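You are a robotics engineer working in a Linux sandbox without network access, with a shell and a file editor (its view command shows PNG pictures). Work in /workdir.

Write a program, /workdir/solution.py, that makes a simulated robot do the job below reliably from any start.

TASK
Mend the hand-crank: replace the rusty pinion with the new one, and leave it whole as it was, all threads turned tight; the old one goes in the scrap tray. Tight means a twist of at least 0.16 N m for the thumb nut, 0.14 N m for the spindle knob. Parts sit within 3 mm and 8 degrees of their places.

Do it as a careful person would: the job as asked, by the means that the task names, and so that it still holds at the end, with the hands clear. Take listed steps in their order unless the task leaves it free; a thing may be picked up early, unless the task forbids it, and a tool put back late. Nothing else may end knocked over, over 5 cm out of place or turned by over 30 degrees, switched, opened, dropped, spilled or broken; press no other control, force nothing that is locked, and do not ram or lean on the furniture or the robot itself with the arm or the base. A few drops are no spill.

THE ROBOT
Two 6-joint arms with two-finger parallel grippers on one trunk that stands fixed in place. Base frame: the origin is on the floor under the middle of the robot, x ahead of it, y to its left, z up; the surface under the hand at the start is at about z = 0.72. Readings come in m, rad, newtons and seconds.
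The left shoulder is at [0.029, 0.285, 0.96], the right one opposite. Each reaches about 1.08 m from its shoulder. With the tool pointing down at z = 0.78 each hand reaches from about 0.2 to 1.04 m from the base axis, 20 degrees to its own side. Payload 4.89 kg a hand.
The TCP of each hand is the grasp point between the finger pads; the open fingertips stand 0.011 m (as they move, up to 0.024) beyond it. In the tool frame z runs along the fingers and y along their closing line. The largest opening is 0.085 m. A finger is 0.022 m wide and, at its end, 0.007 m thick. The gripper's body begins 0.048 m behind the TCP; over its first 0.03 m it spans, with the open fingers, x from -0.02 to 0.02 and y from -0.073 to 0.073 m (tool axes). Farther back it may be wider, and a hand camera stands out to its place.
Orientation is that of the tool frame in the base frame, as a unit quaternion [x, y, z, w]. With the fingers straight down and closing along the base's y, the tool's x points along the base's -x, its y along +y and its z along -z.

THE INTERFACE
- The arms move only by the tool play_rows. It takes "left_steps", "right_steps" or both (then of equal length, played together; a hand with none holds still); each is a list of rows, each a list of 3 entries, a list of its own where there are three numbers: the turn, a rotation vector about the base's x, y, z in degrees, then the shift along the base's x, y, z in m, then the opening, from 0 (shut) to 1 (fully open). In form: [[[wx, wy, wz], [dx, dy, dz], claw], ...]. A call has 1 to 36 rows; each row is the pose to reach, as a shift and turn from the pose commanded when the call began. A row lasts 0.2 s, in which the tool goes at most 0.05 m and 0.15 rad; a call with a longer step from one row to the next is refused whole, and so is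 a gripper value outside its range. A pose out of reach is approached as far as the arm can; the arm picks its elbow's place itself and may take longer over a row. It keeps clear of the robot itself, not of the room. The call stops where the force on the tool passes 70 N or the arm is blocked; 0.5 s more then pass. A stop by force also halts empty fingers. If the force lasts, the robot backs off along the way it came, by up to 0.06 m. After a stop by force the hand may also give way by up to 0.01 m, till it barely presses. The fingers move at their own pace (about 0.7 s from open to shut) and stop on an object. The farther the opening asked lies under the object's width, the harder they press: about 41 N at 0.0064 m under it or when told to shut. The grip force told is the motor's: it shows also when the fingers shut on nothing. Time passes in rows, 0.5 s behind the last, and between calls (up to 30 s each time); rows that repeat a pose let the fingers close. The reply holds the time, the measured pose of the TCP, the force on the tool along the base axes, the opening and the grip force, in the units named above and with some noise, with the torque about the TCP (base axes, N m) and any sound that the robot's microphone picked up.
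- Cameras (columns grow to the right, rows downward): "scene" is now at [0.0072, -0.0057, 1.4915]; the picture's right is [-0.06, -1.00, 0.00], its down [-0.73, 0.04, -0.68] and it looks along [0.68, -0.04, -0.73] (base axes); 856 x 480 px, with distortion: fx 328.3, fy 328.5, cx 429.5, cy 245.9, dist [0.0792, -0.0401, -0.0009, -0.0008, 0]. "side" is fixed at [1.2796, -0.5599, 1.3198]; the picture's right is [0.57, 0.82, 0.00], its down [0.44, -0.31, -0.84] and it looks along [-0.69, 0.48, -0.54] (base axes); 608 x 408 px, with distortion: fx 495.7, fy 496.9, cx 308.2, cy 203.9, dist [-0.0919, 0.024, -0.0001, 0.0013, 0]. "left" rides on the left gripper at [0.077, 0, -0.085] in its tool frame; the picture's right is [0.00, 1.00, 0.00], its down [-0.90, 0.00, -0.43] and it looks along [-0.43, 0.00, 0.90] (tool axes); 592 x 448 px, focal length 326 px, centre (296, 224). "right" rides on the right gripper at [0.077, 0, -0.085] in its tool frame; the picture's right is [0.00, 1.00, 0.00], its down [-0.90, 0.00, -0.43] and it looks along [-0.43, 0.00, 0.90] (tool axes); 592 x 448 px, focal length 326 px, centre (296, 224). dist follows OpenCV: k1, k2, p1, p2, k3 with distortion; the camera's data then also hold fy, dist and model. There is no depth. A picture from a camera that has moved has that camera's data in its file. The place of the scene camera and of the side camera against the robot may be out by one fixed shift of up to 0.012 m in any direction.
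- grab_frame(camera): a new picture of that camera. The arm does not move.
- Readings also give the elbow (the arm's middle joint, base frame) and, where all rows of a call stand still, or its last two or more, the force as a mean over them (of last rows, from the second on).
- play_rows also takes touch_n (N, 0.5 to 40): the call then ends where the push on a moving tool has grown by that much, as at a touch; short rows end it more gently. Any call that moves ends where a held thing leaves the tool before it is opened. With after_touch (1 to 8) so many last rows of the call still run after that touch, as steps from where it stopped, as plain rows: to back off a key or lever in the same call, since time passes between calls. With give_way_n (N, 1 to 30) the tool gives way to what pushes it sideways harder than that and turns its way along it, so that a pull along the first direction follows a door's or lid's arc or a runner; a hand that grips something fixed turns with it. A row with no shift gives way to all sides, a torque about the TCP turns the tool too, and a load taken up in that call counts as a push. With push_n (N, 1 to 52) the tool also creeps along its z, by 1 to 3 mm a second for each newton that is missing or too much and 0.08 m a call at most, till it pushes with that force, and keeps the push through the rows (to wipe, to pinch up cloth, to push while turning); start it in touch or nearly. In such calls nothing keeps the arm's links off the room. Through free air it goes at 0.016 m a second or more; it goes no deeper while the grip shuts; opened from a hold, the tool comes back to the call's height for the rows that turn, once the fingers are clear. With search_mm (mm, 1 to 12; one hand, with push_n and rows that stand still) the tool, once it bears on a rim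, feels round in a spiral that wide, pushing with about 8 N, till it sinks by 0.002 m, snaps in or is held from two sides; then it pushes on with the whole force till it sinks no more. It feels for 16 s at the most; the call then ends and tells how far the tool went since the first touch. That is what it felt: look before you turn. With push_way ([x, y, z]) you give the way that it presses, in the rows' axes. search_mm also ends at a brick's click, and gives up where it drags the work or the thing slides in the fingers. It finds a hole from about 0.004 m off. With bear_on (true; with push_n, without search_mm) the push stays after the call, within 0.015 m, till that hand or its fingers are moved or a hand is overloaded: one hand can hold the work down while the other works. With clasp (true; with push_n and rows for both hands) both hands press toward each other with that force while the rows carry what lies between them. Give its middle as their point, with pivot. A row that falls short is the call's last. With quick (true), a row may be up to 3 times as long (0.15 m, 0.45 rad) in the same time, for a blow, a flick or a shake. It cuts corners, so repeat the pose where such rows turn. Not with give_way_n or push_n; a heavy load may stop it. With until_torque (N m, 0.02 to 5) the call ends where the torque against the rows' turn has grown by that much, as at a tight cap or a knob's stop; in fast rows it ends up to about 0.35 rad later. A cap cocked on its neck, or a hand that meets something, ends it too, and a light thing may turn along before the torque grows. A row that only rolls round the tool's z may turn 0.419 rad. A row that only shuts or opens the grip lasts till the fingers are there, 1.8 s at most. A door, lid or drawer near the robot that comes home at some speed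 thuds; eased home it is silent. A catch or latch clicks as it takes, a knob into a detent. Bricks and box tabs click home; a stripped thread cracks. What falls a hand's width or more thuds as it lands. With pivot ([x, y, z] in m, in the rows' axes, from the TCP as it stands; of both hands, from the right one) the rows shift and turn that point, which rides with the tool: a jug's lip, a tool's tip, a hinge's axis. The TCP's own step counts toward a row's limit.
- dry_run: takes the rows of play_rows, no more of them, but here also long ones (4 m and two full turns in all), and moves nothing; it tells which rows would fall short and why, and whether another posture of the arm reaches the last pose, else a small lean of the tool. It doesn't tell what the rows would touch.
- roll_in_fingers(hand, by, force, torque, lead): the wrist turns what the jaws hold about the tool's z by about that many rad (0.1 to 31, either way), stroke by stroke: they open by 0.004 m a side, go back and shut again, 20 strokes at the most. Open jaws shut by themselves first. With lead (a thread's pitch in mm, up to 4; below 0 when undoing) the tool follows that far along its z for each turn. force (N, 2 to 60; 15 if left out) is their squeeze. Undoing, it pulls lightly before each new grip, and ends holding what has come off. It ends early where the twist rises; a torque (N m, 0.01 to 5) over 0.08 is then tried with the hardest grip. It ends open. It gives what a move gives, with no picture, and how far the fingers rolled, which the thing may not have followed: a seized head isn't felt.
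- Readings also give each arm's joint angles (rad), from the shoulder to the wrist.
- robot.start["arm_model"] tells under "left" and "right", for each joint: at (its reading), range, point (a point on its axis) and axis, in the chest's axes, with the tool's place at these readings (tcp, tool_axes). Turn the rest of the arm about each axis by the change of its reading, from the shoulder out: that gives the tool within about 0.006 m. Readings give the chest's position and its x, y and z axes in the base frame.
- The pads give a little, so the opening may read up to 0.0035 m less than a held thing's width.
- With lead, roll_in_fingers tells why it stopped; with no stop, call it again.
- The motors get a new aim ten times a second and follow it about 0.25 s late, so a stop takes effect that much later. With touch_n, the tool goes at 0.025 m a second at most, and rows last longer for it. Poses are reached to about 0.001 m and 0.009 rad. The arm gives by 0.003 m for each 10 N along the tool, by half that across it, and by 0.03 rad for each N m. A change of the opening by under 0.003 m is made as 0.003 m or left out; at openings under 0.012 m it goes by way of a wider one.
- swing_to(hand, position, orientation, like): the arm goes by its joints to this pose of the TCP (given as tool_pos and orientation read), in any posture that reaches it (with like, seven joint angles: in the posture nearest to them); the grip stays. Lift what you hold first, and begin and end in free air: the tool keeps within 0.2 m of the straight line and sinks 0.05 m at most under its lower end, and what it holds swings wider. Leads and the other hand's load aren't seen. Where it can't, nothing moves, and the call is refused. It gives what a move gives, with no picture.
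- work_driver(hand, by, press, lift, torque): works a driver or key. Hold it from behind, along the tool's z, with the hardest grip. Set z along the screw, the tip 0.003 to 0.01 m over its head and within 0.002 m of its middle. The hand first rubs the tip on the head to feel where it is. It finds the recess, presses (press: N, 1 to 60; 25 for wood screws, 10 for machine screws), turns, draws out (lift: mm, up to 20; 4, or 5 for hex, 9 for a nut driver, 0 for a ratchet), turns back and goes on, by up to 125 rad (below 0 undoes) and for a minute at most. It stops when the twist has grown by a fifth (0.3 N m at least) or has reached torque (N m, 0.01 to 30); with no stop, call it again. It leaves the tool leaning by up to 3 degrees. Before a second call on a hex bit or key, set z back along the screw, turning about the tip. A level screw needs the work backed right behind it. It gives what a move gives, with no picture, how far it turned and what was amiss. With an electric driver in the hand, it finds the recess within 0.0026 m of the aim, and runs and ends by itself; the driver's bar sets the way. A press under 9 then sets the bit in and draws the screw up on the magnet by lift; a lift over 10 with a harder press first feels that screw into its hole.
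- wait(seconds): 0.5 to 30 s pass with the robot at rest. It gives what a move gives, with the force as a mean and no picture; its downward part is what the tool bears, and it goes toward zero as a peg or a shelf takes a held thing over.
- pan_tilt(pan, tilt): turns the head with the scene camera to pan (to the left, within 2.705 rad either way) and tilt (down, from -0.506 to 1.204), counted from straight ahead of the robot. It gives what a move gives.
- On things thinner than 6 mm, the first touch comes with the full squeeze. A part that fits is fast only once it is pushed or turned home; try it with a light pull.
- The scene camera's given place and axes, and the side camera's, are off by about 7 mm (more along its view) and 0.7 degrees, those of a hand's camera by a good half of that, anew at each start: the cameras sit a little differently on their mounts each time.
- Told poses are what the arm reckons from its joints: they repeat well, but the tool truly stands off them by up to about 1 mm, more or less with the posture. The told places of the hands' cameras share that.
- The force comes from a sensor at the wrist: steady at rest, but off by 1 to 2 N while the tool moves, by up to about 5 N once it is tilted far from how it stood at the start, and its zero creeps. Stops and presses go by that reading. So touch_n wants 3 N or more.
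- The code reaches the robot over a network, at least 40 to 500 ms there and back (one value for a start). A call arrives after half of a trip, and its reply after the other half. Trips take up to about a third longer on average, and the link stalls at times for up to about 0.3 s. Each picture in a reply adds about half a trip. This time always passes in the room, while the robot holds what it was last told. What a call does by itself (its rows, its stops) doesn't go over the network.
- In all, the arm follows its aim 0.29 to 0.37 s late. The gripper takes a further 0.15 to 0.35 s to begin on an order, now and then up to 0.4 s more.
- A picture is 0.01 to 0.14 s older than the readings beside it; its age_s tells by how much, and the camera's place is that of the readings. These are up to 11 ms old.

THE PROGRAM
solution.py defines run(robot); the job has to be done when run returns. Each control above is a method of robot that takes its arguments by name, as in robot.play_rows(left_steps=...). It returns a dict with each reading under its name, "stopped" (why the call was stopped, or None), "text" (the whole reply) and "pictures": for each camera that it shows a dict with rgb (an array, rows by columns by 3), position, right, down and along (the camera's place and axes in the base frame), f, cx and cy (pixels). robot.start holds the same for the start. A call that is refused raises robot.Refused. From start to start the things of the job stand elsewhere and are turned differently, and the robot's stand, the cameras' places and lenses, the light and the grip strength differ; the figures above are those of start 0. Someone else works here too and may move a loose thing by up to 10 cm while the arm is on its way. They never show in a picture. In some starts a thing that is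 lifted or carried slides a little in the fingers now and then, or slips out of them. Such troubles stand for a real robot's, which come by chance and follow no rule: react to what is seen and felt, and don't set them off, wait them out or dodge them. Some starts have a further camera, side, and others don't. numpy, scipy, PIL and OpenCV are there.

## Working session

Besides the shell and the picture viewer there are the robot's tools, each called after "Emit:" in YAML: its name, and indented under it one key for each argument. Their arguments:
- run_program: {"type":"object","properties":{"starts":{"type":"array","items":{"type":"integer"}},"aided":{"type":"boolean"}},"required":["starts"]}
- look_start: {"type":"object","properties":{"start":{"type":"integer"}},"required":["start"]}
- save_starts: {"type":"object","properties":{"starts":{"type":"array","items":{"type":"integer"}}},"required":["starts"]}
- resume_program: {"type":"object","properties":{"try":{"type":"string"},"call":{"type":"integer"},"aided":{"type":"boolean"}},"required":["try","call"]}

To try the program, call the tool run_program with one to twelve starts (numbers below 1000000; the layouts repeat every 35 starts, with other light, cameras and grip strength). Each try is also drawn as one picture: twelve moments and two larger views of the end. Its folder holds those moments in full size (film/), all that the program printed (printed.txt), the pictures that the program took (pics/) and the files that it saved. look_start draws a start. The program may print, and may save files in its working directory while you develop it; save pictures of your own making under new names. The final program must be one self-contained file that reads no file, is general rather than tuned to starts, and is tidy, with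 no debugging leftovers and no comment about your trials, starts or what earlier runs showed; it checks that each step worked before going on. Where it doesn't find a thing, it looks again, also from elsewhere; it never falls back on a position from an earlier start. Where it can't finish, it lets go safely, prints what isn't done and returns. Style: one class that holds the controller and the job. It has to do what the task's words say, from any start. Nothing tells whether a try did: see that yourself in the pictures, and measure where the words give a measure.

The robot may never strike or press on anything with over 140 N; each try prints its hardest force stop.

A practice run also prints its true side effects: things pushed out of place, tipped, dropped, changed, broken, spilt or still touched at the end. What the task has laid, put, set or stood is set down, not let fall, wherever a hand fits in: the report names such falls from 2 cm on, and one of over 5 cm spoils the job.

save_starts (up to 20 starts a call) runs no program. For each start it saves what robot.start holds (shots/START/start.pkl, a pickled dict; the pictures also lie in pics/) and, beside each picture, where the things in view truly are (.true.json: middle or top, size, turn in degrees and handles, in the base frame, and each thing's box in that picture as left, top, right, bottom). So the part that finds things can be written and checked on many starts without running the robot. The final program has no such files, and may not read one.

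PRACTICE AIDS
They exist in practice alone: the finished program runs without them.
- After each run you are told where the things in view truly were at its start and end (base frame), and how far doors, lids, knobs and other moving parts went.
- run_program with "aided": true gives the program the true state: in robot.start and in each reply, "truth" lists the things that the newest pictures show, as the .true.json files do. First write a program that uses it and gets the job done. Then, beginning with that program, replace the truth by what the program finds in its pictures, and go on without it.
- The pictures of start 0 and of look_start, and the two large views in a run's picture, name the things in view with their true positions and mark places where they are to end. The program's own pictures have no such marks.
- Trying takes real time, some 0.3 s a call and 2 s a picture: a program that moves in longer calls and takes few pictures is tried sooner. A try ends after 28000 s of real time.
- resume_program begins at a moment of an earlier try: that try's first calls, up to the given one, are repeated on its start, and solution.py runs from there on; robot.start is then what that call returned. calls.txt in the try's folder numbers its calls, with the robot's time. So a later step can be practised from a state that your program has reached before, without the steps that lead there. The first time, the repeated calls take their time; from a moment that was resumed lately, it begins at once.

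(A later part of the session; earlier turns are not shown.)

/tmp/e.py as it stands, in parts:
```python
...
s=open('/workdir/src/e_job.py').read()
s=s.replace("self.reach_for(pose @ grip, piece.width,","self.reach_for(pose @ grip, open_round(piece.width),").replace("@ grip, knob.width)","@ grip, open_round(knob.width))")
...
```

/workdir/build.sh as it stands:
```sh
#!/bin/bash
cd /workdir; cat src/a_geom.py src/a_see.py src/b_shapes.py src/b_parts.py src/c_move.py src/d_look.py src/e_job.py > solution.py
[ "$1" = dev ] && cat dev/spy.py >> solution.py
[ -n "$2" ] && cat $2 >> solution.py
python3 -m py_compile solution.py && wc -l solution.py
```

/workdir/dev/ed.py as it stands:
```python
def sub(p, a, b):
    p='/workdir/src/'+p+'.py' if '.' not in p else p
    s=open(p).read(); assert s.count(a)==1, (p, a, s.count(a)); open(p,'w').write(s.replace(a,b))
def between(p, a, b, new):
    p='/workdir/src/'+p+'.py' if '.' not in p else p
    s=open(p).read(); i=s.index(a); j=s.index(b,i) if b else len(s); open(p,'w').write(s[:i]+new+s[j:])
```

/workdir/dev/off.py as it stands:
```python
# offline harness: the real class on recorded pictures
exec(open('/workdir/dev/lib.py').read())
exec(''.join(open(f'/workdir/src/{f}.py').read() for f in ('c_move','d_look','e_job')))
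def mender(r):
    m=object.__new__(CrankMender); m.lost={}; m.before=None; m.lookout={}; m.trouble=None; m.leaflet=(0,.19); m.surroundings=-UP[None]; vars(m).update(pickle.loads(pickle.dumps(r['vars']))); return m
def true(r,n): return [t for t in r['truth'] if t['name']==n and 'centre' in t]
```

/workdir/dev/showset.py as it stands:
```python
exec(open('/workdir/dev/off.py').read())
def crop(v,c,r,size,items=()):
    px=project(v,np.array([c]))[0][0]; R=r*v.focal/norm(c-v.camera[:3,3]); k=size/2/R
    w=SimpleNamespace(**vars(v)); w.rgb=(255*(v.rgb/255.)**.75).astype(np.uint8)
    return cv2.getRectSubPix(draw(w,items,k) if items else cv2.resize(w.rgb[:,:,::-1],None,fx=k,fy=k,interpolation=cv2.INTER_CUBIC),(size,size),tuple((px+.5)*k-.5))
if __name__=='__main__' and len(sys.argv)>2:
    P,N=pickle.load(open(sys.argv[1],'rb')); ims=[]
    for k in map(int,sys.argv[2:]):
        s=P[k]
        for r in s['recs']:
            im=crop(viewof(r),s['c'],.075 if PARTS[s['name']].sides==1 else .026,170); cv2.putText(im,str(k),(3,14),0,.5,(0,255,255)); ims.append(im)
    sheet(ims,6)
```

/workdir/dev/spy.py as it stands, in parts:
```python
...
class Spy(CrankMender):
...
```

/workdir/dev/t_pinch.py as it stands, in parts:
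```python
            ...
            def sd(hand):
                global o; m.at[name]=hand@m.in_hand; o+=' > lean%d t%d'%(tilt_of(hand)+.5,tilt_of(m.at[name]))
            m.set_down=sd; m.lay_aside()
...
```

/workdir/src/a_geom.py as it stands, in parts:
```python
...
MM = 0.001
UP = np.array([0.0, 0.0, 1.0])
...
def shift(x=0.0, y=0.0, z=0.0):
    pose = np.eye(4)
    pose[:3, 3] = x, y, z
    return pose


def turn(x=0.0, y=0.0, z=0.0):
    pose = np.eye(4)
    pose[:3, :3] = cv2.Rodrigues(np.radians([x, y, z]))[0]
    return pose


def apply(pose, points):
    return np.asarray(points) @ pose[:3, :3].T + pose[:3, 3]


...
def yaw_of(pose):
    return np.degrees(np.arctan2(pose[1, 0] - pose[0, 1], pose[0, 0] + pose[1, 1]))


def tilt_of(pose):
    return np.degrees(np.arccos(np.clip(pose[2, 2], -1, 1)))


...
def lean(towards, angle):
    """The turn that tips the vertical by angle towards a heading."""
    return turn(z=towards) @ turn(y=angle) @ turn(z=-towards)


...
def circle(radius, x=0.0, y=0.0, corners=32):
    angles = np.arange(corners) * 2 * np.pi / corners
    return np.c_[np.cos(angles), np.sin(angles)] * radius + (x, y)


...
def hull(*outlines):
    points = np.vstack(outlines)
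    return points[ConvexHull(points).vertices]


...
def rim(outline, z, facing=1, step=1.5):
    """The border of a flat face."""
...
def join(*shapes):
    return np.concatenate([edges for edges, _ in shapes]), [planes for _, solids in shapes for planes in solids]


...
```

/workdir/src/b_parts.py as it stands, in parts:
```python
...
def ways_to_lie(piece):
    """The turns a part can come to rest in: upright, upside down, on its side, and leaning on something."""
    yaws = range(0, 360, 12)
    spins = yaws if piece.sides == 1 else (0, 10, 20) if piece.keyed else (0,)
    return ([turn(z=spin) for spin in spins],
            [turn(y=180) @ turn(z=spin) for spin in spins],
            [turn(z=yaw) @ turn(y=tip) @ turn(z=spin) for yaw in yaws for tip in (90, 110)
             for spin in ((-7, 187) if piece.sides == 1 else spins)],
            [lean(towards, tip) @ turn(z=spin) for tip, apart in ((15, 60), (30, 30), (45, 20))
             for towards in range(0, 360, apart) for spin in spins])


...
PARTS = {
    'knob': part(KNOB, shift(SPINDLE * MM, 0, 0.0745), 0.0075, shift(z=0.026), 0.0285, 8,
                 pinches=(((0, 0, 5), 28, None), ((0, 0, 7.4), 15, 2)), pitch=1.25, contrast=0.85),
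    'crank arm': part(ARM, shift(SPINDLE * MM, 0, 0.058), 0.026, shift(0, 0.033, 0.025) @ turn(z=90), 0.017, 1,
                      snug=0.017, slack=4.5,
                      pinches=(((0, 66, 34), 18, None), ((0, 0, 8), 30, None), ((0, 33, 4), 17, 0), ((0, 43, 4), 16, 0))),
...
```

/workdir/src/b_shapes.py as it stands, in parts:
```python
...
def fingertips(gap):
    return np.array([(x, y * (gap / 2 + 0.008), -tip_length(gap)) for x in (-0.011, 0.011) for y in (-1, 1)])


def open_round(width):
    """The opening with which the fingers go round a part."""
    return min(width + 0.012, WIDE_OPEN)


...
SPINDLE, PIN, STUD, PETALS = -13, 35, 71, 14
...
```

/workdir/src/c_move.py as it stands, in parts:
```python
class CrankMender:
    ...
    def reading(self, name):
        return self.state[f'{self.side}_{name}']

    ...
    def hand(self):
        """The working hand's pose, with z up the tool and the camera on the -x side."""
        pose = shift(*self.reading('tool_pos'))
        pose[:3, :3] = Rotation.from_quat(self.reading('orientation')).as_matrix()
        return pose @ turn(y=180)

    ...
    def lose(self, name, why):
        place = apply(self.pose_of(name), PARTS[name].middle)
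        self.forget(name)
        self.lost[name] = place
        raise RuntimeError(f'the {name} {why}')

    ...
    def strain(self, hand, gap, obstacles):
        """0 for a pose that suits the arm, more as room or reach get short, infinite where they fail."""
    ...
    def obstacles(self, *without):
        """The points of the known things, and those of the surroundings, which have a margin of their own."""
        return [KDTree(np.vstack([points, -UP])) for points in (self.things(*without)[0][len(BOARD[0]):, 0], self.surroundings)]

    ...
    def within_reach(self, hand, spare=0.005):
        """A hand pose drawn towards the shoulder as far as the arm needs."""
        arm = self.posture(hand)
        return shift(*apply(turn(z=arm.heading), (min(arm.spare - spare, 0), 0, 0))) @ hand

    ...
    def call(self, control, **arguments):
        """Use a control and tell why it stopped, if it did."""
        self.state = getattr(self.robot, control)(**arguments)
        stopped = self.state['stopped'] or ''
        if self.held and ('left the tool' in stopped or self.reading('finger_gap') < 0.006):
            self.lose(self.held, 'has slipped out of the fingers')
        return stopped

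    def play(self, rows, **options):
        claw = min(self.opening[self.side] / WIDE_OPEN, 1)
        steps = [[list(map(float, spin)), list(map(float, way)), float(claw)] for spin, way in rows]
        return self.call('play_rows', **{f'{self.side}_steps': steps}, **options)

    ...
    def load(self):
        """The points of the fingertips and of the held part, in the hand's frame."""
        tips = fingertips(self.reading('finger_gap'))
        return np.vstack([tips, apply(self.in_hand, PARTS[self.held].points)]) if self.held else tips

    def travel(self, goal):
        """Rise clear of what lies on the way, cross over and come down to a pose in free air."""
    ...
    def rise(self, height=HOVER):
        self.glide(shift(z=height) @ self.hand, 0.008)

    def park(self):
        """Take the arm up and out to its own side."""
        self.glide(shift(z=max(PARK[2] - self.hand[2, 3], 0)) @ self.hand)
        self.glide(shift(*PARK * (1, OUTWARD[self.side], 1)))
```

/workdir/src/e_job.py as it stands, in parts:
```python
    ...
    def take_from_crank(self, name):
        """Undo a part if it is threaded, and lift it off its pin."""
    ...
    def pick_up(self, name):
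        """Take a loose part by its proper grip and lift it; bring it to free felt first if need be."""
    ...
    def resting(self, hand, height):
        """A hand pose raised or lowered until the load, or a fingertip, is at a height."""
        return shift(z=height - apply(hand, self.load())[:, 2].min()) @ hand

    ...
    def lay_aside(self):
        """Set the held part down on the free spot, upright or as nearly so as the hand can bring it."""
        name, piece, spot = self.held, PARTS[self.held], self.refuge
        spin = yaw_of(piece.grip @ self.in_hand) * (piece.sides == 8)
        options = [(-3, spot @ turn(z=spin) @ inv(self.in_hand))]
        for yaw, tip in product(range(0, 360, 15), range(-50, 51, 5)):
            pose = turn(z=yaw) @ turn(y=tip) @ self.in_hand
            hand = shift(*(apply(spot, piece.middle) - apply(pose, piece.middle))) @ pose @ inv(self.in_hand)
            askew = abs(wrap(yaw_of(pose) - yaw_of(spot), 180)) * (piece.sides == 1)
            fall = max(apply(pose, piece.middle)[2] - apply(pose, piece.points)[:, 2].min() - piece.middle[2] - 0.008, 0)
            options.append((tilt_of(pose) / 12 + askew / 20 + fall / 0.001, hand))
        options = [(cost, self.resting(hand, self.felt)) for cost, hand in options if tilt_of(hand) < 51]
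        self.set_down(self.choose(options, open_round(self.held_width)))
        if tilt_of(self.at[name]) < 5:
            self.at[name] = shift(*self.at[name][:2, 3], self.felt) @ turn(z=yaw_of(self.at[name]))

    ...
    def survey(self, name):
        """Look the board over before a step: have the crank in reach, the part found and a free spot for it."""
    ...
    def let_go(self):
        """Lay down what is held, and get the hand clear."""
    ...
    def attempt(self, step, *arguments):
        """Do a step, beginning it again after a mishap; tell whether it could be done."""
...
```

```bash
cd /workdir && python3 - <<'E'
exec(open('/workdir/dev/ed.py').read())
sub('b_parts',"[turn(y=180) @ turn(z=spin) for spin in spins],","[turn(z=spin) @ turn(x=tip) for spin in spins for tip in (180, 160)],")
E
python3 dev/t_find.py data/set25.pkl "[k for k in range(len(P)) if 'arm' in P[k]['name'] and P[k]['truth']['tilt']>140]" | tr '|' '\n' | cut -c1-110; python3 dev/t_pinch.py 'r25/68' 'r25/72' 'r25/50' 'r25/52'
```

```text
31 arm t174 e0.9 =0.57 L63/36 ab-0,10 5:.39/415 174:.69/128 18:.31/246 25s 
 BAD 120 arm t157 e26.8 =0.11 L26/41 ab2,7 6:.44/310 178:.47/42 8:.46/304 24s
BAD 175 arm t169 e30.3 =0.11 L46/41 ab2,8 9:.43/274 177:.41/27 10:.44/262 23s 
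 176 arm t159 e0.6 =0.60 L39/41 ab-0,8 3:.33/28 159:.72/1 5s
BAD 185 arm t161 e31.4 =0.13 L39/50 ab3,11 2:.53/374 173:.51/9 120:.34/347 15:.56/212 24s 
 186 arm t159 e0.5 =0.64 L55/51 ab-0,9 6:.38/19 158:.77/1 5s
187 arm t159 e0.9 =0.61 L44/48 ab-0,9 159:.73/4 4s 
 188 arm t159 e0.9 =0.64 L53/49 ab3,10 7:.36/18 159:.77/-1 5s
189 arm t159 e0.9 =0.61 L42/47 ab-1,7 3:.31/16 159:.74/2 4s 
 200 arm t173 e1.3 =0.65 L53/36 ab4,5 11:.36/292 173:.78/114 5s
201 arm t159 e0.6 =0.65 L46/36 ab3,6 6:.35/37 158:.78/1 4s 
 202 arm t159 e1.1 =0.61 L39/36 ab0,5 13:.33/7 159:.73/-6 4s
203 arm t159 e0.7 =0.67 L53/38 ab2,5 3:.35/34 158:.80/1 4s 
 
r25/50:48 pinion t109 z15 lean51 rel60 w27+12 > lean40 t20 1s | r25/50:83 arm t85 z15 lean25 rel65 w18+12 > lean30 t35 1s
r25/50:95 arm t86 z15 lean15 rel85 w18+12 > lean45 t40 1s | r25/52:40 pinion t104 z14 lean33 rel75 w27+12 > lean40 t35 1s
r25/52:52 pinion t104 z14 lean30 rel74 w27+12 > lean40 t34 1s | r25/52:62 pinion t25 z9 lean25 rel0 w17+12 > lean0 t0 1s
r25/52:63 pinion t25 z0 lean26 rel0 w17+12 > lean0 t0 1s | r25/52:80 cover t8 z6 lean9 rel0 w82+3 > lean0 t0 0s
r25/52:106 arm t170 z62 lean51 rel134 w30+12 > lean5 t129 2s | r25/52:112 arm t159 z19 lean53 rel124 w18+12 > lean35 t89 2s
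r25/52:118 arm t85 z15 lean52 rel35 w18+12 > lean36 t0 0s | r25/68:26 arm t162 z64 lean51 rel145 w30+12 > lean20 t125 2s
r25/68:49 arm t162 z19 lean50 rel112 w16+12 > lean20 t132 1s | r25/68:54 arm t160 z20 lean40 rel120 w18+12 > lean10 t130 1s
r25/68:59 arm t159 z19 lean50 rel109 w18+12 > lean20 t129 1s | r25/68:79 arm t161 z20 lean52 rel120 w18+12 > lean50 t70 1s
r25/68:135 pinion t0 z4 lean0 rel0 w17+12 > lean0 t0 0s | r25/68:182 arm t10 z2 lean10 rel0 w17+12 > lean0 t0 1s
r25/68:197 knob t2 z44 lean2 rel0 w29+12 > lean0 t0 0s | r25/72:27 arm t173 z61 lean50 rel134 w18+12 > lean10 t124 3s
r25/72:32 arm t158 z19 lean52 rel114 w18+12 > lean10 t124 1s | r25/72:40 arm t160 z19 lean30 rel130 w30+12 > lean0 t130 2s
r25/72:48 arm t159 z19 lean52 rel119 w18+12 > lean5 t114 1s | r25/72:53 arm t86 z15 lean50 rel36 w18+12 > lean35 t1 1s
r25/72:67 cover t49 z42 lean49 rel0 w82+3 > lean0 t0 0s | r25/72:73 pinion t34 z11 lean35 rel0 w17+12 > lean0 t0 1s
r25/72:88 cover t24 z16 lean24 rel0 w82+3 > lean0 t0 0s | r25/72:133 arm t100 z30 lean33 rel71 w18+12 > lean50 t21 1s
```

```bash
cd /workdir && python3 - <<'E'
exec(open('/workdir/dev/ed.py').read())
sub('e_job',"""        for yaw, tip in product(range(0, 360, 15), range(-50, 51, 5)):
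            pose = turn(z=yaw) @ turn(y=tip) @ self.in_hand
""","""        for yaw, towards, tip in product(range(0, 360, 15), range(-60, 91, 30), range(-50, 51, 5)):
            pose = turn(z=yaw) @ lean(towards, tip) @ self.in_hand
""")
sub('e_job',"options.append((tilt_of(pose) / 12 + askew / 20 + fall / 0.001, hand))","options.append((tilt_of(pose) / 12 + abs(towards) / 120 + askew / 20 + fall / MM, hand))")
sub('c_move',"""        \"\"\"The points of the fingertips and of the held part, in the hand's frame.\"\"\"
        tips = fingertips(self.reading('finger_gap'))
""","""        \"\"\"The points of the held part and of the fingertips, now and once they have let go, in the hand's frame.\"\"\"
        gap = self.reading('finger_gap')
        tips = np.vstack([fingertips(gap), fingertips(open_round(gap))])
""")
sub('/workdir/dev/t_pinch.py',"o+=' > lean%d t%d'%(tilt_of(hand)+.5,tilt_of(m.at[name]))","o+=' > lean%d/%d t%d p%d h%d'%(tilt_of(hand)+.5,np.degrees(np.arcsin(hand[2,1])),tilt_of(m.at[name]),np.degrees(np.arcsin(m.at[name][2,1])),1e3*(apply(m.at[name],PARTS[name].points)[:,2].min()-m.felt))")
E
python3 dev/t_pinch.py 'r25/68' 'r25/72' 'r25/50' 'r25/52' | sed 's/r25.//g'
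```

```text
50:48 pinion t109 z15 lean51 rel60 w27+12 > lean40/0 t20 p10 h6 1s | 50:83 arm t85 z15 lean25 rel65 w18+12 > lean35/16 t37 p3 h0 1s
50:95 arm t86 z15 lean15 rel85 w18+12 > lean45/0 t40 p-14 h0 2s | 52:40 pinion t104 z14 lean33 rel75 w27+12 > lean40/0 t35 p7 h0 1s
52:52 pinion t104 z14 lean30 rel74 w27+12 > lean40/0 t34 p0 h4 1s | 52:62 pinion t25 z9 lean25 rel0 w17+12 > lean0/0 t0 p0 h0 1s
52:63 pinion t25 z0 lean26 rel0 w17+12 > lean0/0 t0 p0 h0 1s | 52:80 cover t8 z6 lean9 rel0 w82+3 > lean0/0 t0 p0 h0 1s
52:106 arm t170 z62 lean51 rel134 w30+12 > lean30/25 t115 p40 h6 2s | 52:112 arm t159 z19 lean53 rel124 w18+12 > lean35/0 t89 p27 h0 3s
52:118 arm t85 z15 lean52 rel35 w18+12 > lean36/0 t0 p0 h0 1s | 68:26 arm t162 z64 lean51 rel145 w30+12 > lean40/-18 t108 p37 h8 2s
68:49 arm t162 z19 lean50 rel112 w16+12 > lean50/50 t104 p36 h0 1s | 68:54 arm t160 z20 lean40 rel120 w18+12 > lean45/45 t110 p24 h0 1s
68:59 arm t159 z19 lean50 rel109 w18+12 > lean45/45 t103 p29 h0 1s | 68:79 arm t161 z20 lean52 rel120 w18+12 > lean50/0 t70 p13 h0 1s
68:135 pinion t0 z4 lean0 rel0 w17+12 > lean0/0 t0 p0 h0 1s | 68:182 arm t10 z2 lean10 rel0 w17+12 > lean0/0 t0 p0 h0 1s
68:197 knob t2 z44 lean2 rel0 w29+12 > lean0/0 t0 p0 h0 1s | 72:27 arm t173 z61 lean50 rel134 w18+12 > lean50/-41 t100 p14 h0 3s
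72:32 arm t158 z19 lean52 rel114 w18+12 > lean50/-41 t85 p17 h0 1s | 72:40 arm t160 z19 lean30 rel130 w30+12 > lean0/0 t130 p48 h0 2s
72:48 arm t159 z19 lean52 rel119 w18+12 > lean30/-14 t92 p29 h0 1s | 72:53 arm t86 z15 lean50 rel36 w18+12 > lean35/0 t1 p0 h0 1s
72:67 cover t49 z42 lean49 rel0 w82+3 > lean0/0 t0 p0 h0 1s | 72:73 pinion t34 z11 lean35 rel0 w17+12 > lean0/0 t0 p0 h0 1s
72:88 cover t24 z16 lean24 rel0 w82+3 > lean0/0 t0 p0 h0 0s | 72:133 arm t100 z30 lean33 rel71 w18+12 > lean50/0 t21 p0 h0 1s
```

```bash
cd /workdir && python3 - <<'E'
exec(open('/workdir/dev/ed.py').read())
sub('e_job',"""        options = [(cost, self.resting(hand, self.felt)) for cost, hand in options if tilt_of(hand) < 51]
""","""        options = [(cost, self.resting(hand, self.felt)) for cost, hand in options
                   if tilt_of(hand) < 51 and abs(hand[2, 1]) < 0.68]
""")
E
cat > dev/x_corner.py <<'E'

# practice scaffold: drops small parts at the cover's edge again and again, to exercise the recovery
def _drop(s, name, rng):
    s.survey(name)
    s.take_from_crank(name) if name in s.mounted else s.pick_up(name)
    outline = hull(circle(43.5, SPINDLE), circle(19, PIN)); e = rim(outline, 0)[0]
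    if rng.uniform() < 0.5: p = np.array([rng.choice([-1, 1]) * rng.uniform(.057, .066), rng.choice([-1, 1]) * rng.uniform(.012, .022), 0])
    else: q = e[rng.integers(len(e))]; p = q[0] + np.cross(q[1], UP) * rng.uniform(.002, .009)
    g = shift(*apply(s.at['plate'], p)) @ turn(z=yaw_of(s.hand))
    g = s.resting(g, s.felt + (0.105 if 'crank arm' in s.mounted else 0.062))
    if np.isinf(s.strain(g, .03, s.obstacles())): g = s.resting(s.within_reach(g, .02), s.felt + .1)
    s.travel(g)
    s.opening[s.side] = s.reading('finger_gap') + 0.005; s.play([(np.zeros(3), np.zeros(3))]); s.call('wait', seconds=1)
    try: s.lose(name, 'dropped')
    except RuntimeError: pass
    s.rise(0.03); s.let_go()
def _mend(s):
    global TRIES
    rng = np.random.default_rng(int(s.robot.start['pictures']['right']['rgb'][::7, ::7].sum()))
    if not s.attempt(s.prepare): return
    TRIES = 7
    def cycle(n):
        k = len(s.notes)
        if not s.attempt(_drop, s, n, rng): s.notes[k:] = ['no drop ' + n]; return False
        k = len(s.notes); ok = s.attempt(s.take_off, n)
        s.notes[k:] = ['%s %s %s' % (n.split()[-1], 'ok' if ok else 'FAIL', ''.join(next((c for w, c in (('raked', 'R'), ('standing', 's'), ('got at', 'g'), ('between', 'b'), ('slipped', 'S'), ('room', 'C'), ('nowhere', 'N'), ('come away', 'a')) if w in x), '?') for x in s.notes[k:]))]
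        return ok
    good = {'knob': cycle('knob')}
    if not s.attempt(s.take_off, 'crank arm'): return
    for n in ('rear nut', 'rear nut', 'knob', 'rear nut', 'new pinion', 'rear nut', 'rear nut', 'knob', 'rear nut', 'rear nut', 'rear nut'):
        if s.state['clock'] > 2300: break
        if good.get(n, True): good[n] = cycle(n)
    s.park()
Spy.mend = _mend
E
./build.sh dev dev/x_corner.py && python3 dev/t_geo.py 2>&1 | tail -12; python3 dev/t_syn.py knob 12 70 30;  python3 dev/t_syn.py "new pinion" 12 70 30
```

```text
1670 solution.py
0 r 130 r t5 sp32 lee167 | 1 r 180 r t0 sp47 lee211 | 2 l 1 draw21 l t35 sp9 lee56
3 r 105 r t15 sp33 lee141 | 4 r 21 r t0 sp151 lee86 | 5 l 27 l t30 sp25 lee62
6 r 28 r t25 sp30 lee55 | 7 r 107 r t10 sp29 lee145 | 8 r 74 r t15 sp22 lee108
9 r 55 r t20 sp37 lee80 | 10 l 25 l t35 sp10 lee59 | 11 r 48 r t0 sp223 lee70
12 l 0 draw23 l t35 sp13 lee40 | 13 r 82 r t0 sp249 lee135 | 14 r 138 r t0 sp35 lee176
15 l 30 l t15 sp24 lee36 | 16 l 59 l t0 sp35 lee83 | 17 r 71 r t25 sp30 lee108
18 r 114 r t5 sp33 lee151 | 19 l 52 l t10 sp39 lee71 | 20 r 60 r t20 sp37 lee92
21 r 49 r t20 sp26 lee86 | 22 r 72 r t0 sp281 lee127 | 23 l 4 draw37 X r t35 sp12 lee54
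24 r 25 r t30 sp30 lee61 | 25 r 51 r t25 sp26 lee85 | 26 r 122 r t0 sp280 lee185
27 l 12 draw11 l t35 sp18 lee59 | 28 r 57 r t10 sp42 lee94 | 29 r 145 r t0 sp96 lee161
30 r 106 r t15 sp25 lee136 | 31 r 41 r t20 sp19 lee68 | 32 l 68 l t0 sp40 lee87
33 r 176 r t0 sp36 lee200 | 34 r 81 r t10 sp32 lee118 | 1 fail
0 (-40,-49) t0 l10 r10 w28+12 x0 d5 c1.2 1s | 1 (49,-28) t180 l30 r150 w28+12 x-1 d1 c0.7 3s | 2 (-65,-20) t90 l0 r90 w0+0 x-9 d-13 c1.0 4s
3 (-60,25) t90 l0 r90 w0+0 x-4 d-13 c1.1 4s | 4 (2,54) t0 O FAIL 13s | 5 (-56,-36) t180 l50 r130 w28+12 x7 d6 c2.4 0s
6 (66,18) t90 l30 r90 w15+12 x-5 d2 c0.1 3s | 7 (46,25) t90 l30 r119 w28+12 x-9 d3 c1.5 3s | 8 (62,-17) t0 l30 r29 w28+12 x-3 d0 c2.0 5s
9 (32,39) t180 l30 r150 w28+12 x-3 d0 c2.0 5s | 10 (-51,38) t90 l15 r90 w28+6 x7 d6 c0.9 2s | 11 (-50,41) t90 l0 r90 w0+0 x-5 d-13 c1.2 4s
0 fail
0 (-33,-43) t0 l20 r20 w27+12 x0 d8 c1.8 1s | 1 (42,-24) t180 l50 r130 w27+12 x9 d3 c1.7 1s | 2 (-58,-17) t90 l18 r100 w27+12 x-5 d4 c1.6 1s
3 (-45,34) t90 l48 r50 w27+12 x13 d3 c2.7 0s | 4 (4,45) t0 l10 r9 w27+12 x-4 d10 c1.3 1s | 5 (-50,-31) t180 l50 r130 w27+12 x-9 d3 c4.5 0s
6 (67,21) t90 l52 r40 w27+6 x-11 d10 c1.1 0s | 7 (44,24) t90 l25 r70 w27+12 x-7 d6 c1.4 1s | 8 (58,-15) t0 l20 r20 w27+12 x0 d8 c1.1 1s
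9 (27,28) t180 l40 r140 w27+12 x9 d-1 c1.6 2s | 10 (-46,36) t90 l33 r60 w27+12 x12 d8 c1.7 0s | 11 (-43,36) t90 l36 r70 w27+12 x7 d0 c1.0 1s
```

```bash
cd /workdir && rm -rf src_r26 && cp -r src src_r26
```

```text
(no output)
```

Emit:
run_program:
  starts: [35,36,38,39,42,48,50,52,54,57,63,68]
  aided: true

```text
start 35: the program ran to its end; ended at 2423 s after 1195 calls; force stops 0; side effects: hc knob on the floor; picture: runs/026_start35/film.png
truly, at the start (base frame, m): crank back plate middle [0.71, -0.102, 0.769], turned 34.0 degrees; new pinion middle [0.551, -0.199, 0.738], turned 106.0 degrees; gear cover middle [0.71, -0.102, 0.758], turned 34.0 degrees; crank arm middle [0.682, -0.084, 0.807], turned 34.0 degrees; thumb nut middle [0.651, -0.141, 0.778], turned 34.0 degrees; thumb nut middle [0.769, -0.062, 0.778], turned 34.0 degrees; spindle knob middle [0.699, -0.109, 0.809], turned 34.0 degrees; scrap tray top [0.906, -0.069, 0.731], turned 33.0 degrees; crank leaflet middle [0.814, 0.183, 0.853], turned -7.0 degrees
truly, at the end (base frame, m): crank back plate middle [0.71, -0.102, 0.769], turned 34.0 degrees; large gear middle [0.699, -0.109, 0.772], turned 34.0 degrees; new pinion middle [0.518, -0.158, 0.738], turned -30.0 degrees; gear cover middle [0.71, -0.102, 0.758], turned 34.0 degrees; crank arm middle [0.822, -0.183, 0.749], turned -96.0 degrees; thumb nut middle [0.821, -0.004, 0.733], turned -53.0 degrees; thumb nut middle [0.769, -0.062, 0.778], turned 34.0 degrees; spindle knob middle [0.637, -0.681, 0.007], turned 154.0 degrees; scrap tray top [0.906, -0.069, 0.731], turned 33.0 degrees
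cpu 223 wall 11:42:23+3929 ['knob FAIL NNNNNNN', 'nut ok ss', 'nut ok ', 'nut ok ', 'pinion ok s', 'nut ok ', 'nut ok ', 't2227 thing is in the way of the fingers', 'nut ok s']

start 36: the program ran to its end; ended at 2423 s after 1039 calls; force stops 0; side effects: none; picture: runs/026_start36/film.png
truly, at the start (base frame, m): crank back plate middle [0.675, -0.135, 0.769], turned 0.0 degrees; large gear middle [0.662, -0.135, 0.772], turned 0.0 degrees; new pinion middle [0.509, -0.201, 0.738], turned -172.0 degrees; gear cover middle [0.675, -0.135, 0.758], turned 0.0 degrees; crank arm middle [0.662, -0.105, 0.807], turned 0.0 degrees; thumb nut middle [0.604, -0.135, 0.778], turned 0.0 degrees; thumb nut middle [0.746, -0.135, 0.778], turned 0.0 degrees; spindle knob middle [0.662, -0.135, 0.809], turned 0.0 degrees; scrap tray top [0.868, -0.076, 0.731], turned -82.0 degrees; crank leaflet middle [0.705, 0.17, 0.853], turned 3.0 degrees; green felt board middle [0.719, -0.117, 0.73], turned -2.0 degrees; scrap tray middle [0.868, -0.076, 0.738], turned -82.0 degrees
truly, at the end (base frame, m): crank back plate middle [0.675, -0.135, 0.769], turned 0.0 degrees; large gear middle [0.662, -0.135, 0.772], turned -8.0 degrees; new pinion middle [0.476, -0.204, 0.738], turned -89.0 degrees; gear cover middle [0.675, -0.135, 0.758], turned 0.0 degrees; crank arm middle [0.853, -0.195, 0.749], turned -92.0 degrees; thumb nut middle [0.778, -0.033, 0.733], turned -157.0 degrees; thumb nut middle [0.746, -0.135, 0.778], turned 0.0 degrees; spindle knob middle [0.719, -0.037, 0.734], turned -67.0 degrees; scrap tray top [0.868, -0.076, 0.731], turned -82.0 degrees
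cpu 174 wall 11:42:24+4056 ['knob ok s', 'nut ok s', 'nut ok ', 'knob ok ', 'nut ok s', 'pinion ok s', 'nut ok s', 'nut ok ssss']

start 38: the program ran to its end; ended at 2388 s after 1111 calls; force stops 0; side effects: none; picture: runs/026_start38/film.png
truly, at the start (base frame, m): crank back plate middle [0.688, -0.01, 0.769], turned 18.0 degrees; large gear middle [0.676, -0.015, 0.772], turned 18.0 degrees; new pinion middle [0.551, -0.076, 0.738], turned -41.0 degrees; gear cover middle [0.688, -0.01, 0.758], turned 18.0 degrees; crank arm middle [0.666, 0.014, 0.807], turned 18.0 degrees; thumb nut middle [0.621, -0.033, 0.778], turned 18.0 degrees; thumb nut middle [0.755, 0.012, 0.778], turned 18.0 degrees; spindle knob middle [0.676, -0.015, 0.809], turned 18.0 degrees; scrap tray top [0.956, -0.08, 0.731], turned 4.0 degrees; crank leaflet middle [0.682, 0.253, 0.853], turned 10.0 degrees; green felt board middle [0.753, -0.033, 0.73], turned 4.0 degrees; scrap tray middle [0.956, -0.08, 0.738], turned 4.0 degrees; teal pile middle [0.283, -0.04, 0.77], turned 4.0 degrees
truly, at the end (base frame, m): crank back plate middle [0.688, -0.01, 0.769], turned 18.0 degrees; large gear middle [0.676, -0.014, 0.772], turned 19.0 degrees; new pinion middle [0.551, -0.076, 0.738], turned -41.0 degrees; gear cover middle [0.688, -0.01, 0.758], turned 18.0 degrees; crank arm middle [0.734, -0.119, 0.749], turned -82.0 degrees; thumb nut middle [0.632, -0.046, 0.745], turned 147.0 degrees; thumb nut middle [0.756, 0.012, 0.778], turned 18.0 degrees; spindle knob middle [0.592, -0.085, 0.734], turned -53.0 degrees; scrap tray top [0.956, -0.08, 0.731], turned 4.0 degrees
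cpu 236 wall 11:43:01+4112 ['knob ok ?ssb', 'nut ok ', 'nut ok bgs', 'knob ok ', 'nut FAIL Cggbbgg']

start 39: the program ran to its end; ended at 3011 s after 1488 calls; force stops 0; side effects: none; picture: runs/026_start39/film.png
truly, at the start (base frame, m): crank back plate middle [0.826, -0.031, 0.769], turned -99.0 degrees; large gear middle [0.828, -0.018, 0.772], turned -99.0 degrees; new pinion middle [0.769, 0.217, 0.738], turned -30.0 degrees; gear cover middle [0.826, -0.031, 0.758], turned -99.0 degrees; crank arm middle [0.858, -0.023, 0.807], turned -99.0 degrees; thumb nut middle [0.838, 0.039, 0.778], turned -99.0 degrees; thumb nut middle [0.814, -0.101, 0.778], turned -99.0 degrees; spindle knob middle [0.828, -0.018, 0.809], turned -99.0 degrees; scrap tray top [0.805, -0.205, 0.731], turned -96.0 degrees; yellow baby t-shirt middle [0.853, -0.486, 0.756], its own corners (two of the hem, then the upper outer ends) [[0.817, -0.502, 0.731], [0.809, -0.437, 0.726], [0.819, -0.422, 0.725], [0.912, -0.543, 0.725]], the middle of its top edge [0.846, -0.449, 0.758], 21% lying open; pink washing basket middle [0.848, -0.48, 0.75], turned -96.0 degrees; scrap tray middle [0.805, -0.205, 0.738], turned -96.0 degrees
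truly, at the end (base frame, m): crank back plate middle [0.819, -0.033, 0.769], turned -98.0 degrees; large gear middle [0.821, -0.02, 0.772], turned -97.0 degrees; new pinion middle [0.768, 0.217, 0.738], turned -30.0 degrees; gear cover middle [0.819, -0.033, 0.758], turned -97.0 degrees; crank arm middle [0.898, -0.314, 0.749], turned -95.0 degrees; thumb nut middle [0.689, 0.02, 0.731], turned -170.0 degrees; thumb nut middle [0.81, -0.103, 0.778], turned -97.0 degrees; spindle knob middle [0.717, -0.044, 0.727], turned 106.0 degrees; scrap tray top [0.805, -0.205, 0.731], turned -96.0 degrees
cpu 341 wall 11:41:45+4608 ['knob ok s', 'nut FAIL NNNNNNN', 'knob FAIL NbNbbbb']

start 42: the program ran to its end; ended at 2443 s after 1161 calls; force stops 0; side effects: none; picture: runs/026_start42/film.png
truly, at the start (base frame, m): crank back plate middle [0.733, -0.099, 0.769], turned 19.0 degrees; large gear middle [0.72, -0.103, 0.772], turned 19.0 degrees; new pinion middle [0.591, -0.238, 0.738], turned -136.0 degrees; gear cover middle [0.733, -0.099, 0.758], turned 19.0 degrees; crank arm middle [0.711, -0.075, 0.807], turned 19.0 degrees; thumb nut middle [0.666, -0.122, 0.778], turned 19.0 degrees; thumb nut middle [0.8, -0.076, 0.778], turned 19.0 degrees; spindle knob middle [0.72, -0.103, 0.809], turned 19.0 degrees; scrap tray top [0.975, -0.2, 0.731], turned -1.0 degrees; crank leaflet middle [0.768, 0.151, 0.853], turned -4.0 degrees; teal pile middle [0.308, -0.089, 0.77], turned -1.0 degrees; folded baby t-shirt middle [0.31, -0.082, 0.75], turned -1.0 degrees; folded baby t-shirt middle [0.308, -0.087, 0.73], turned -2.0 degrees; green felt board middle [0.776, -0.136, 0.73], turned -1.0 degrees
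truly, at the end (base frame, m): crank back plate middle [0.732, -0.099, 0.769], turned 19.0 degrees; large gear middle [0.72, -0.104, 0.772], turned 19.0 degrees; new pinion middle [0.609, -0.059, 0.738], turned -116.0 degrees; gear cover middle [0.732, -0.099, 0.758], turned 19.0 degrees; crank arm middle [0.801, -0.201, 0.749], turned -91.0 degrees; thumb nut middle [0.911, -0.076, 0.733], turned -150.0 degrees; thumb nut middle [0.8, -0.076, 0.778], turned 19.0 degrees; spindle knob middle [0.672, 0.034, 0.727], turned -100.0 degrees; scrap tray top [0.975, -0.2, 0.731], turned -1.0 degrees
cpu 225 wall 11:43:02+3988 ['knob FAIL NbNNNNb', 'nut ok s', 'nut ok ss', 'nut ok ss', 'pinion ok ', 'nut ok ss']

start 48: the program ran to its end; ended at 2352 s after 1098 calls; force stops 0; side effects: none; picture: runs/026_start48/film.png
truly, at the start (base frame, m): crank back plate middle [0.708, 0.056, 0.769], turned -79.0 degrees; large gear middle [0.706, 0.069, 0.772], turned -79.0 degrees; new pinion middle [0.609, 0.214, 0.738], turned 13.0 degrees; gear cover middle [0.708, 0.056, 0.758], turned -79.0 degrees; crank arm middle [0.736, 0.075, 0.807], turned -79.0 degrees; thumb nut middle [0.695, 0.126, 0.778], turned -79.0 degrees; thumb nut middle [0.722, -0.013, 0.778], turned -79.0 degrees; spindle knob middle [0.706, 0.069, 0.809], turned -79.0 degrees; scrap tray top [0.696, -0.184, 0.731], turned -85.0 degrees; scrap tray middle [0.696, -0.184, 0.738], turned -85.0 degrees; green felt board middle [0.739, 0.02, 0.73], turned -85.0 degrees; teal pile middle [0.723, 0.489, 0.77], turned -85.0 degrees
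truly, at the end (base frame, m): crank back plate middle [0.708, 0.056, 0.769], turned -79.0 degrees; large gear middle [0.706, 0.069, 0.772], turned -79.0 degrees; new pinion middle [0.671, -0.086, 0.738], turned -121.0 degrees; gear cover middle [0.708, 0.056, 0.758], turned -79.0 degrees; crank arm middle [0.819, -0.26, 0.749], turned -116.0 degrees; thumb nut middle [0.818, 0.057, 0.733], turned 68.0 degrees; thumb nut middle [0.722, -0.013, 0.778], turned -79.0 degrees; spindle knob middle [0.702, 0.207, 0.734], turned 37.0 degrees; scrap tray top [0.696, -0.184, 0.731], turned -85.0 degrees; teal pile middle [0.723, 0.489, 0.77], turned -85.0 degrees
cpu 207 wall 11:41:44+3879 ['knob ok s', 'nut ok ', 'nut ok ss', 'knob ok ss', 'nut ok ', 'pinion ok ss', 'nut ok SsSs']

start 50: the program ran to its end; ended at 3125 s after 1344 calls; force stops 0; side effects: none; picture: runs/026_start50/film.png
truly, at the start (base frame, m): crank back plate middle [0.795, 0.157, 0.769], turned 7.0 degrees; large gear middle [0.782, 0.155, 0.772], turned 7.0 degrees; new pinion middle [0.656, -0.006, 0.738], turned -80.0 degrees; gear cover middle [0.795, 0.157, 0.758], turned 7.0 degrees; crank arm middle [0.778, 0.185, 0.807], turned 7.0 degrees; thumb nut middle [0.724, 0.148, 0.778], turned 7.0 degrees; thumb nut middle [0.865, 0.166, 0.778], turned 7.0 degrees; spindle knob middle [0.782, 0.155, 0.809], turned 7.0 degrees; scrap tray top [0.969, 0.178, 0.731], turned 166.0 degrees; teal pile middle [0.391, 0.073, 0.77], turned 6.0 degrees; crank leaflet middle [0.885, 0.372, 0.853], turned 3.0 degrees; folded baby t-shirt middle [0.392, 0.08, 0.75], turned 7.0 degrees; folded baby t-shirt middle [0.391, 0.075, 0.73], turned 5.0 degrees
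truly, at the end (base frame, m): crank back plate middle [0.795, 0.157, 0.769], turned 7.0 degrees; large gear middle [0.782, 0.155, 0.772], turned 6.0 degrees; new pinion middle [0.632, -0.011, 0.738], turned -171.0 degrees; gear cover middle [0.795, 0.157, 0.758], turned 7.0 degrees; crank arm middle [0.835, 0.032, 0.749], turned -115.0 degrees; thumb nut middle [0.741, 0.017, 0.733], turned 87.0 degrees; thumb nut middle [0.865, 0.166, 0.778], turned 7.0 degrees; spindle knob middle [0.761, 0.255, 0.727], turned 132.0 degrees; scrap tray top [0.969, 0.178, 0.731], turned 166.0 degrees
cpu 379 wall 11:43:03+4765 ['knob FAIL bNbRNNN', 'nut ok NNs', 'nut ok ', 'nut ok g', 'pinion ok NNN']

start 52: the program ran to its end; ended at 3134 s after 1610 calls; force stops 0; side effects: none; picture: runs/026_start52/film.png
truly, at the start (base frame, m): crank back plate middle [0.752, -0.055, 0.769], turned 40.0 degrees; large gear middle [0.742, -0.063, 0.772], turned 40.0 degrees; new pinion middle [0.598, -0.193, 0.736], turned -73.0 degrees; gear cover middle [0.752, -0.055, 0.758], turned 40.0 degrees; crank arm middle [0.723, -0.04, 0.807], turned 40.0 degrees; thumb nut middle [0.698, -0.101, 0.778], turned 40.0 degrees; thumb nut middle [0.806, -0.009, 0.778], turned 40.0 degrees; spindle knob middle [0.742, -0.063, 0.809], turned 40.0 degrees; scrap tray top [0.943, 0.047, 0.731], turned -165.0 degrees; crank leaflet middle [0.793, 0.241, 0.853], turned -6.0 degrees; teal pile middle [0.325, 0.0, 0.77], turned -2.0 degrees
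truly, at the end (base frame, m): crank back plate middle [0.752, -0.055, 0.769], turned 40.0 degrees; large gear middle [0.743, -0.064, 0.772], turned 41.0 degrees; new pinion middle [0.611, -0.069, 0.738], turned -43.0 degrees; gear cover middle [0.752, -0.055, 0.758], turned 40.0 degrees; crank arm middle [0.864, -0.127, 0.749], turned -91.0 degrees; thumb nut middle [0.686, 0.032, 0.733], turned -105.0 degrees; thumb nut middle [0.806, -0.009, 0.778], turned 40.0 degrees; spindle knob middle [0.698, -0.084, 0.779], turned -163.0 degrees; scrap tray top [0.943, 0.047, 0.731], turned -165.0 degrees
cpu 305 wall 11:41:45+4836 ['knob ok s', 'nut ok ', 'nut ok s', 'knob ok s', 'nut ok ', 'pinion ok s', 'nut ok NN', 'nut ok ', 't2114 knob is not where it was', 'knob FAIL NNNNNNN']

start 54: the program ran to its end; ended at 2497 s after 1133 calls; force stops 0; side effects: none; picture: runs/026_start54/film.png
truly, at the start (base frame, m): crank back plate middle [0.826, 0.07, 0.769], turned -97.0 degrees; large gear middle [0.828, 0.083, 0.772], turned -97.0 degrees; new pinion middle [0.705, 0.117, 0.738], turned 130.0 degrees; gear cover middle [0.826, 0.07, 0.758], turned -97.0 degrees; crank arm middle [0.858, 0.08, 0.807], turned -97.0 degrees; thumb nut middle [0.835, 0.141, 0.778], turned -97.0 degrees; thumb nut middle [0.818, 0.0, 0.778], turned -97.0 degrees; spindle knob middle [0.828, 0.083, 0.809], turned -97.0 degrees; scrap tray top [0.806, -0.137, 0.731], turned -100.0 degrees; scrap tray middle [0.806, -0.137, 0.738], turned -100.0 degrees; yellow baby t-shirt middle [0.796, -0.446, 0.756], its own corners (two of the hem, then the upper outer ends) [[0.762, -0.466, 0.731], [0.747, -0.402, 0.726], [0.755, -0.386, 0.725], [0.861, -0.497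, 0.725]], the middle of its top edge [0.784, -0.41, 0.758], 21% lying open; pink washing basket middle [0.79, -0.441, 0.75], turned -90.0 degrees; teal pile middle [0.793, 0.498, 0.77], turned -90.0 degrees; folded baby t-shirt middle [0.8, 0.496, 0.75], turned -90.0 degrees; green felt board middle [0.768, 0.029, 0.73], turned -90.0 degrees; folded baby t-shirt middle [0.796, 0.497, 0.73], turned -91.0 degrees
truly, at the end (base frame, m): crank back plate middle [0.827, 0.071, 0.769], turned -97.0 degrees; large gear middle [0.828, 0.083, 0.772], turned -97.0 degrees; new pinion middle [0.705, 0.117, 0.738], turned 130.0 degrees; gear cover middle [0.827, 0.071, 0.758], turned -97.0 degrees; crank arm middle [0.703, 0.008, 0.749], turned 179.0 degrees; thumb nut middle [0.747, 0.084, 0.733], turned -136.0 degrees; thumb nut middle [0.818, 0.0, 0.778], turned -97.0 degrees; spindle knob middle [0.717, 0.182, 0.734], turned 104.0 degrees; scrap tray top [0.806, -0.137, 0.731], turned -100.0 degrees
cpu 213 wall 11:42:20+3778 ['knob ok sS', 'nut FAIL NNNNNNN', 't2127 knob is not where it was', 't2183 thing is in the way of the fingers', 't2207 thing is in the way of the fingers', 't2232 thing is in the way of the fingers', 'knob ok s']

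start 57: the program ran to its end; ended at 2343 s after 1020 calls; force stops 0; side effects: none; picture: runs/026_start57/film.png
truly, at the start (base frame, m): crank back plate middle [0.722, 0.054, 0.769], turned -83.0 degrees; large gear middle [0.721, 0.067, 0.772], turned -83.0 degrees; new pinion middle [0.582, 0.185, 0.738], turned -52.0 degrees; gear cover middle [0.722, 0.054, 0.758], turned -83.0 degrees; crank arm middle [0.751, 0.071, 0.807], turned -83.0 degrees; thumb nut middle [0.714, 0.125, 0.778], turned -83.0 degrees; thumb nut middle [0.731, -0.016, 0.778], turned -83.0 degrees; spindle knob middle [0.721, 0.067, 0.809], turned -83.0 degrees; scrap tray top [0.657, -0.17, 0.731], turned -88.0 degrees; scrap tray middle [0.657, -0.17, 0.738], turned -88.0 degrees; teal pile middle [0.718, 0.501, 0.77], turned -88.0 degrees; folded baby t-shirt middle [0.725, 0.5, 0.75], turned -88.0 degrees; folded baby t-shirt middle [0.72, 0.501, 0.73], turned -89.0 degrees; green felt board middle [0.711, 0.032, 0.73], turned -88.0 degrees
truly, at the end (base frame, m): crank back plate middle [0.722, 0.054, 0.769], turned -83.0 degrees; large gear middle [0.72, 0.067, 0.772], turned -83.0 degrees; new pinion middle [0.613, 0.258, 0.738], turned 180.0 degrees; gear cover middle [0.722, 0.054, 0.758], turned -83.0 degrees; crank arm middle [0.658, -0.013, 0.758], turned -74.0 degrees; thumb nut middle [0.616, 0.048, 0.733], turned -156.0 degrees; thumb nut middle [0.731, -0.017, 0.778], turned -83.0 degrees; spindle knob middle [0.632, 0.143, 0.734], turned 114.0 degrees; scrap tray top [0.657, -0.17, 0.731], turned -88.0 degrees; teal pile middle [0.718, 0.501, 0.77], turned -88.0 degrees
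cpu 201 wall 11:43:03+3954 ['knob ok g', 'nut ok ss', 't1208 rear nut has slipped out of the fingers', 'nut ok sss', 'knob ok ', 't1751 thing is in the way of the fingers', 'nut ok ss', 't2140 new pinion has slipped out of the finger', 'pinion ok s']

start 63: the program ran to its end; ended at 2798 s after 1126 calls; force stops 0; side effects: none; picture: runs/026_start63/film.png
truly, at the start (base frame, m): crank back plate middle [0.787, -0.096, 0.769], turned 17.0 degrees; large gear middle [0.775, -0.1, 0.772], turned 17.0 degrees; new pinion middle [0.59, -0.14, 0.738], turned 79.0 degrees; gear cover middle [0.787, -0.096, 0.758], turned 17.0 degrees; crank arm middle [0.766, -0.071, 0.807], turned 17.0 degrees; thumb nut middle [0.719, -0.117, 0.778], turned 17.0 degrees; thumb nut middle [0.855, -0.075, 0.778], turned 17.0 degrees; spindle knob middle [0.775, -0.1, 0.809], turned 17.0 degrees; scrap tray top [0.965, -0.213, 0.731], turned -6.0 degrees; crank leaflet middle [0.821, 0.148, 0.853], turned -7.0 degrees; green felt board middle [0.773, -0.131, 0.73], turned -6.0 degrees; teal pile middle [0.31, -0.057, 0.77], turned -6.0 degrees; folded baby t-shirt middle [0.312, -0.05, 0.75], turned -6.0 degrees; folded baby t-shirt middle [0.31, -0.054, 0.73], turned -7.0 degrees
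truly, at the end (base frame, m): crank back plate middle [0.787, -0.096, 0.769], turned 17.0 degrees; large gear middle [0.775, -0.1, 0.772], turned 17.0 degrees; new pinion middle [0.59, -0.14, 0.738], turned 79.0 degrees; gear cover middle [0.787, -0.096, 0.758], turned 17.0 degrees; crank arm middle [0.749, -0.217, 0.749], turned -102.0 degrees; thumb nut middle [0.645, -0.109, 0.733], turned 135.0 degrees; thumb nut middle [0.855, -0.075, 0.778], turned 17.0 degrees; spindle knob middle [0.633, -0.037, 0.734], turned 166.0 degrees; scrap tray top [0.965, -0.213, 0.731], turned -6.0 degrees
cpu 240 wall 11:41:45+4612 ['knob ok gss', 't1006 rear nut has slipped out of the fingers', 't1088 rear nut may not be standing yet', 'nut ok gggs', 'nut ok ', 'knob ok ssssss']

start 68: the program ran to its end; ended at 2477 s after 1116 calls; force stops 0; side effects: none; picture: runs/026_start68/film.png
truly, at the start (base frame, m): crank back plate middle [0.679, -0.08, 0.769], turned -27.0 degrees; large gear middle [0.667, -0.074, 0.772], turned -27.0 degrees; new pinion middle [0.547, -0.232, 0.738], turned -21.0 degrees; gear cover middle [0.679, -0.08, 0.758], turned -27.0 degrees; crank arm middle [0.681, -0.047, 0.807], turned -27.0 degrees; thumb nut middle [0.616, -0.047, 0.778], turned -27.0 degrees; thumb nut middle [0.742, -0.112, 0.778], turned -27.0 degrees; spindle knob middle [0.667, -0.074, 0.809], turned -27.0 degrees; scrap tray top [0.921, -0.197, 0.731], turned -4.0 degrees; crank leaflet middle [0.692, 0.166, 0.853], turned -8.0 degrees
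truly, at the end (base frame, m): crank back plate middle [0.679, -0.08, 0.769], turned -27.0 degrees; large gear middle [0.667, -0.074, 0.772], turned -27.0 degrees; new pinion middle [0.811, -0.142, 0.738], turned 179.0 degrees; gear cover middle [0.679, -0.08, 0.758], turned -27.0 degrees; crank arm middle [0.625, -0.183, 0.749], turned -124.0 degrees; thumb nut middle [0.475, -0.188, 0.733], turned 23.0 degrees; thumb nut middle [0.742, -0.113, 0.778], turned -27.0 degrees; spindle knob middle [0.774, -0.206, 0.734], turned -172.0 degrees; scrap tray top [0.921, -0.197, 0.731], turned -4.0 degrees
cpu 196 wall 11:42:24+4235 ['knob ok sss', 'nut ok ss', 'nut ok ', 'knob ok sss', 'nut ok ', 'pinion ok s', 'nut ok ss', 'nut ok ss']
```

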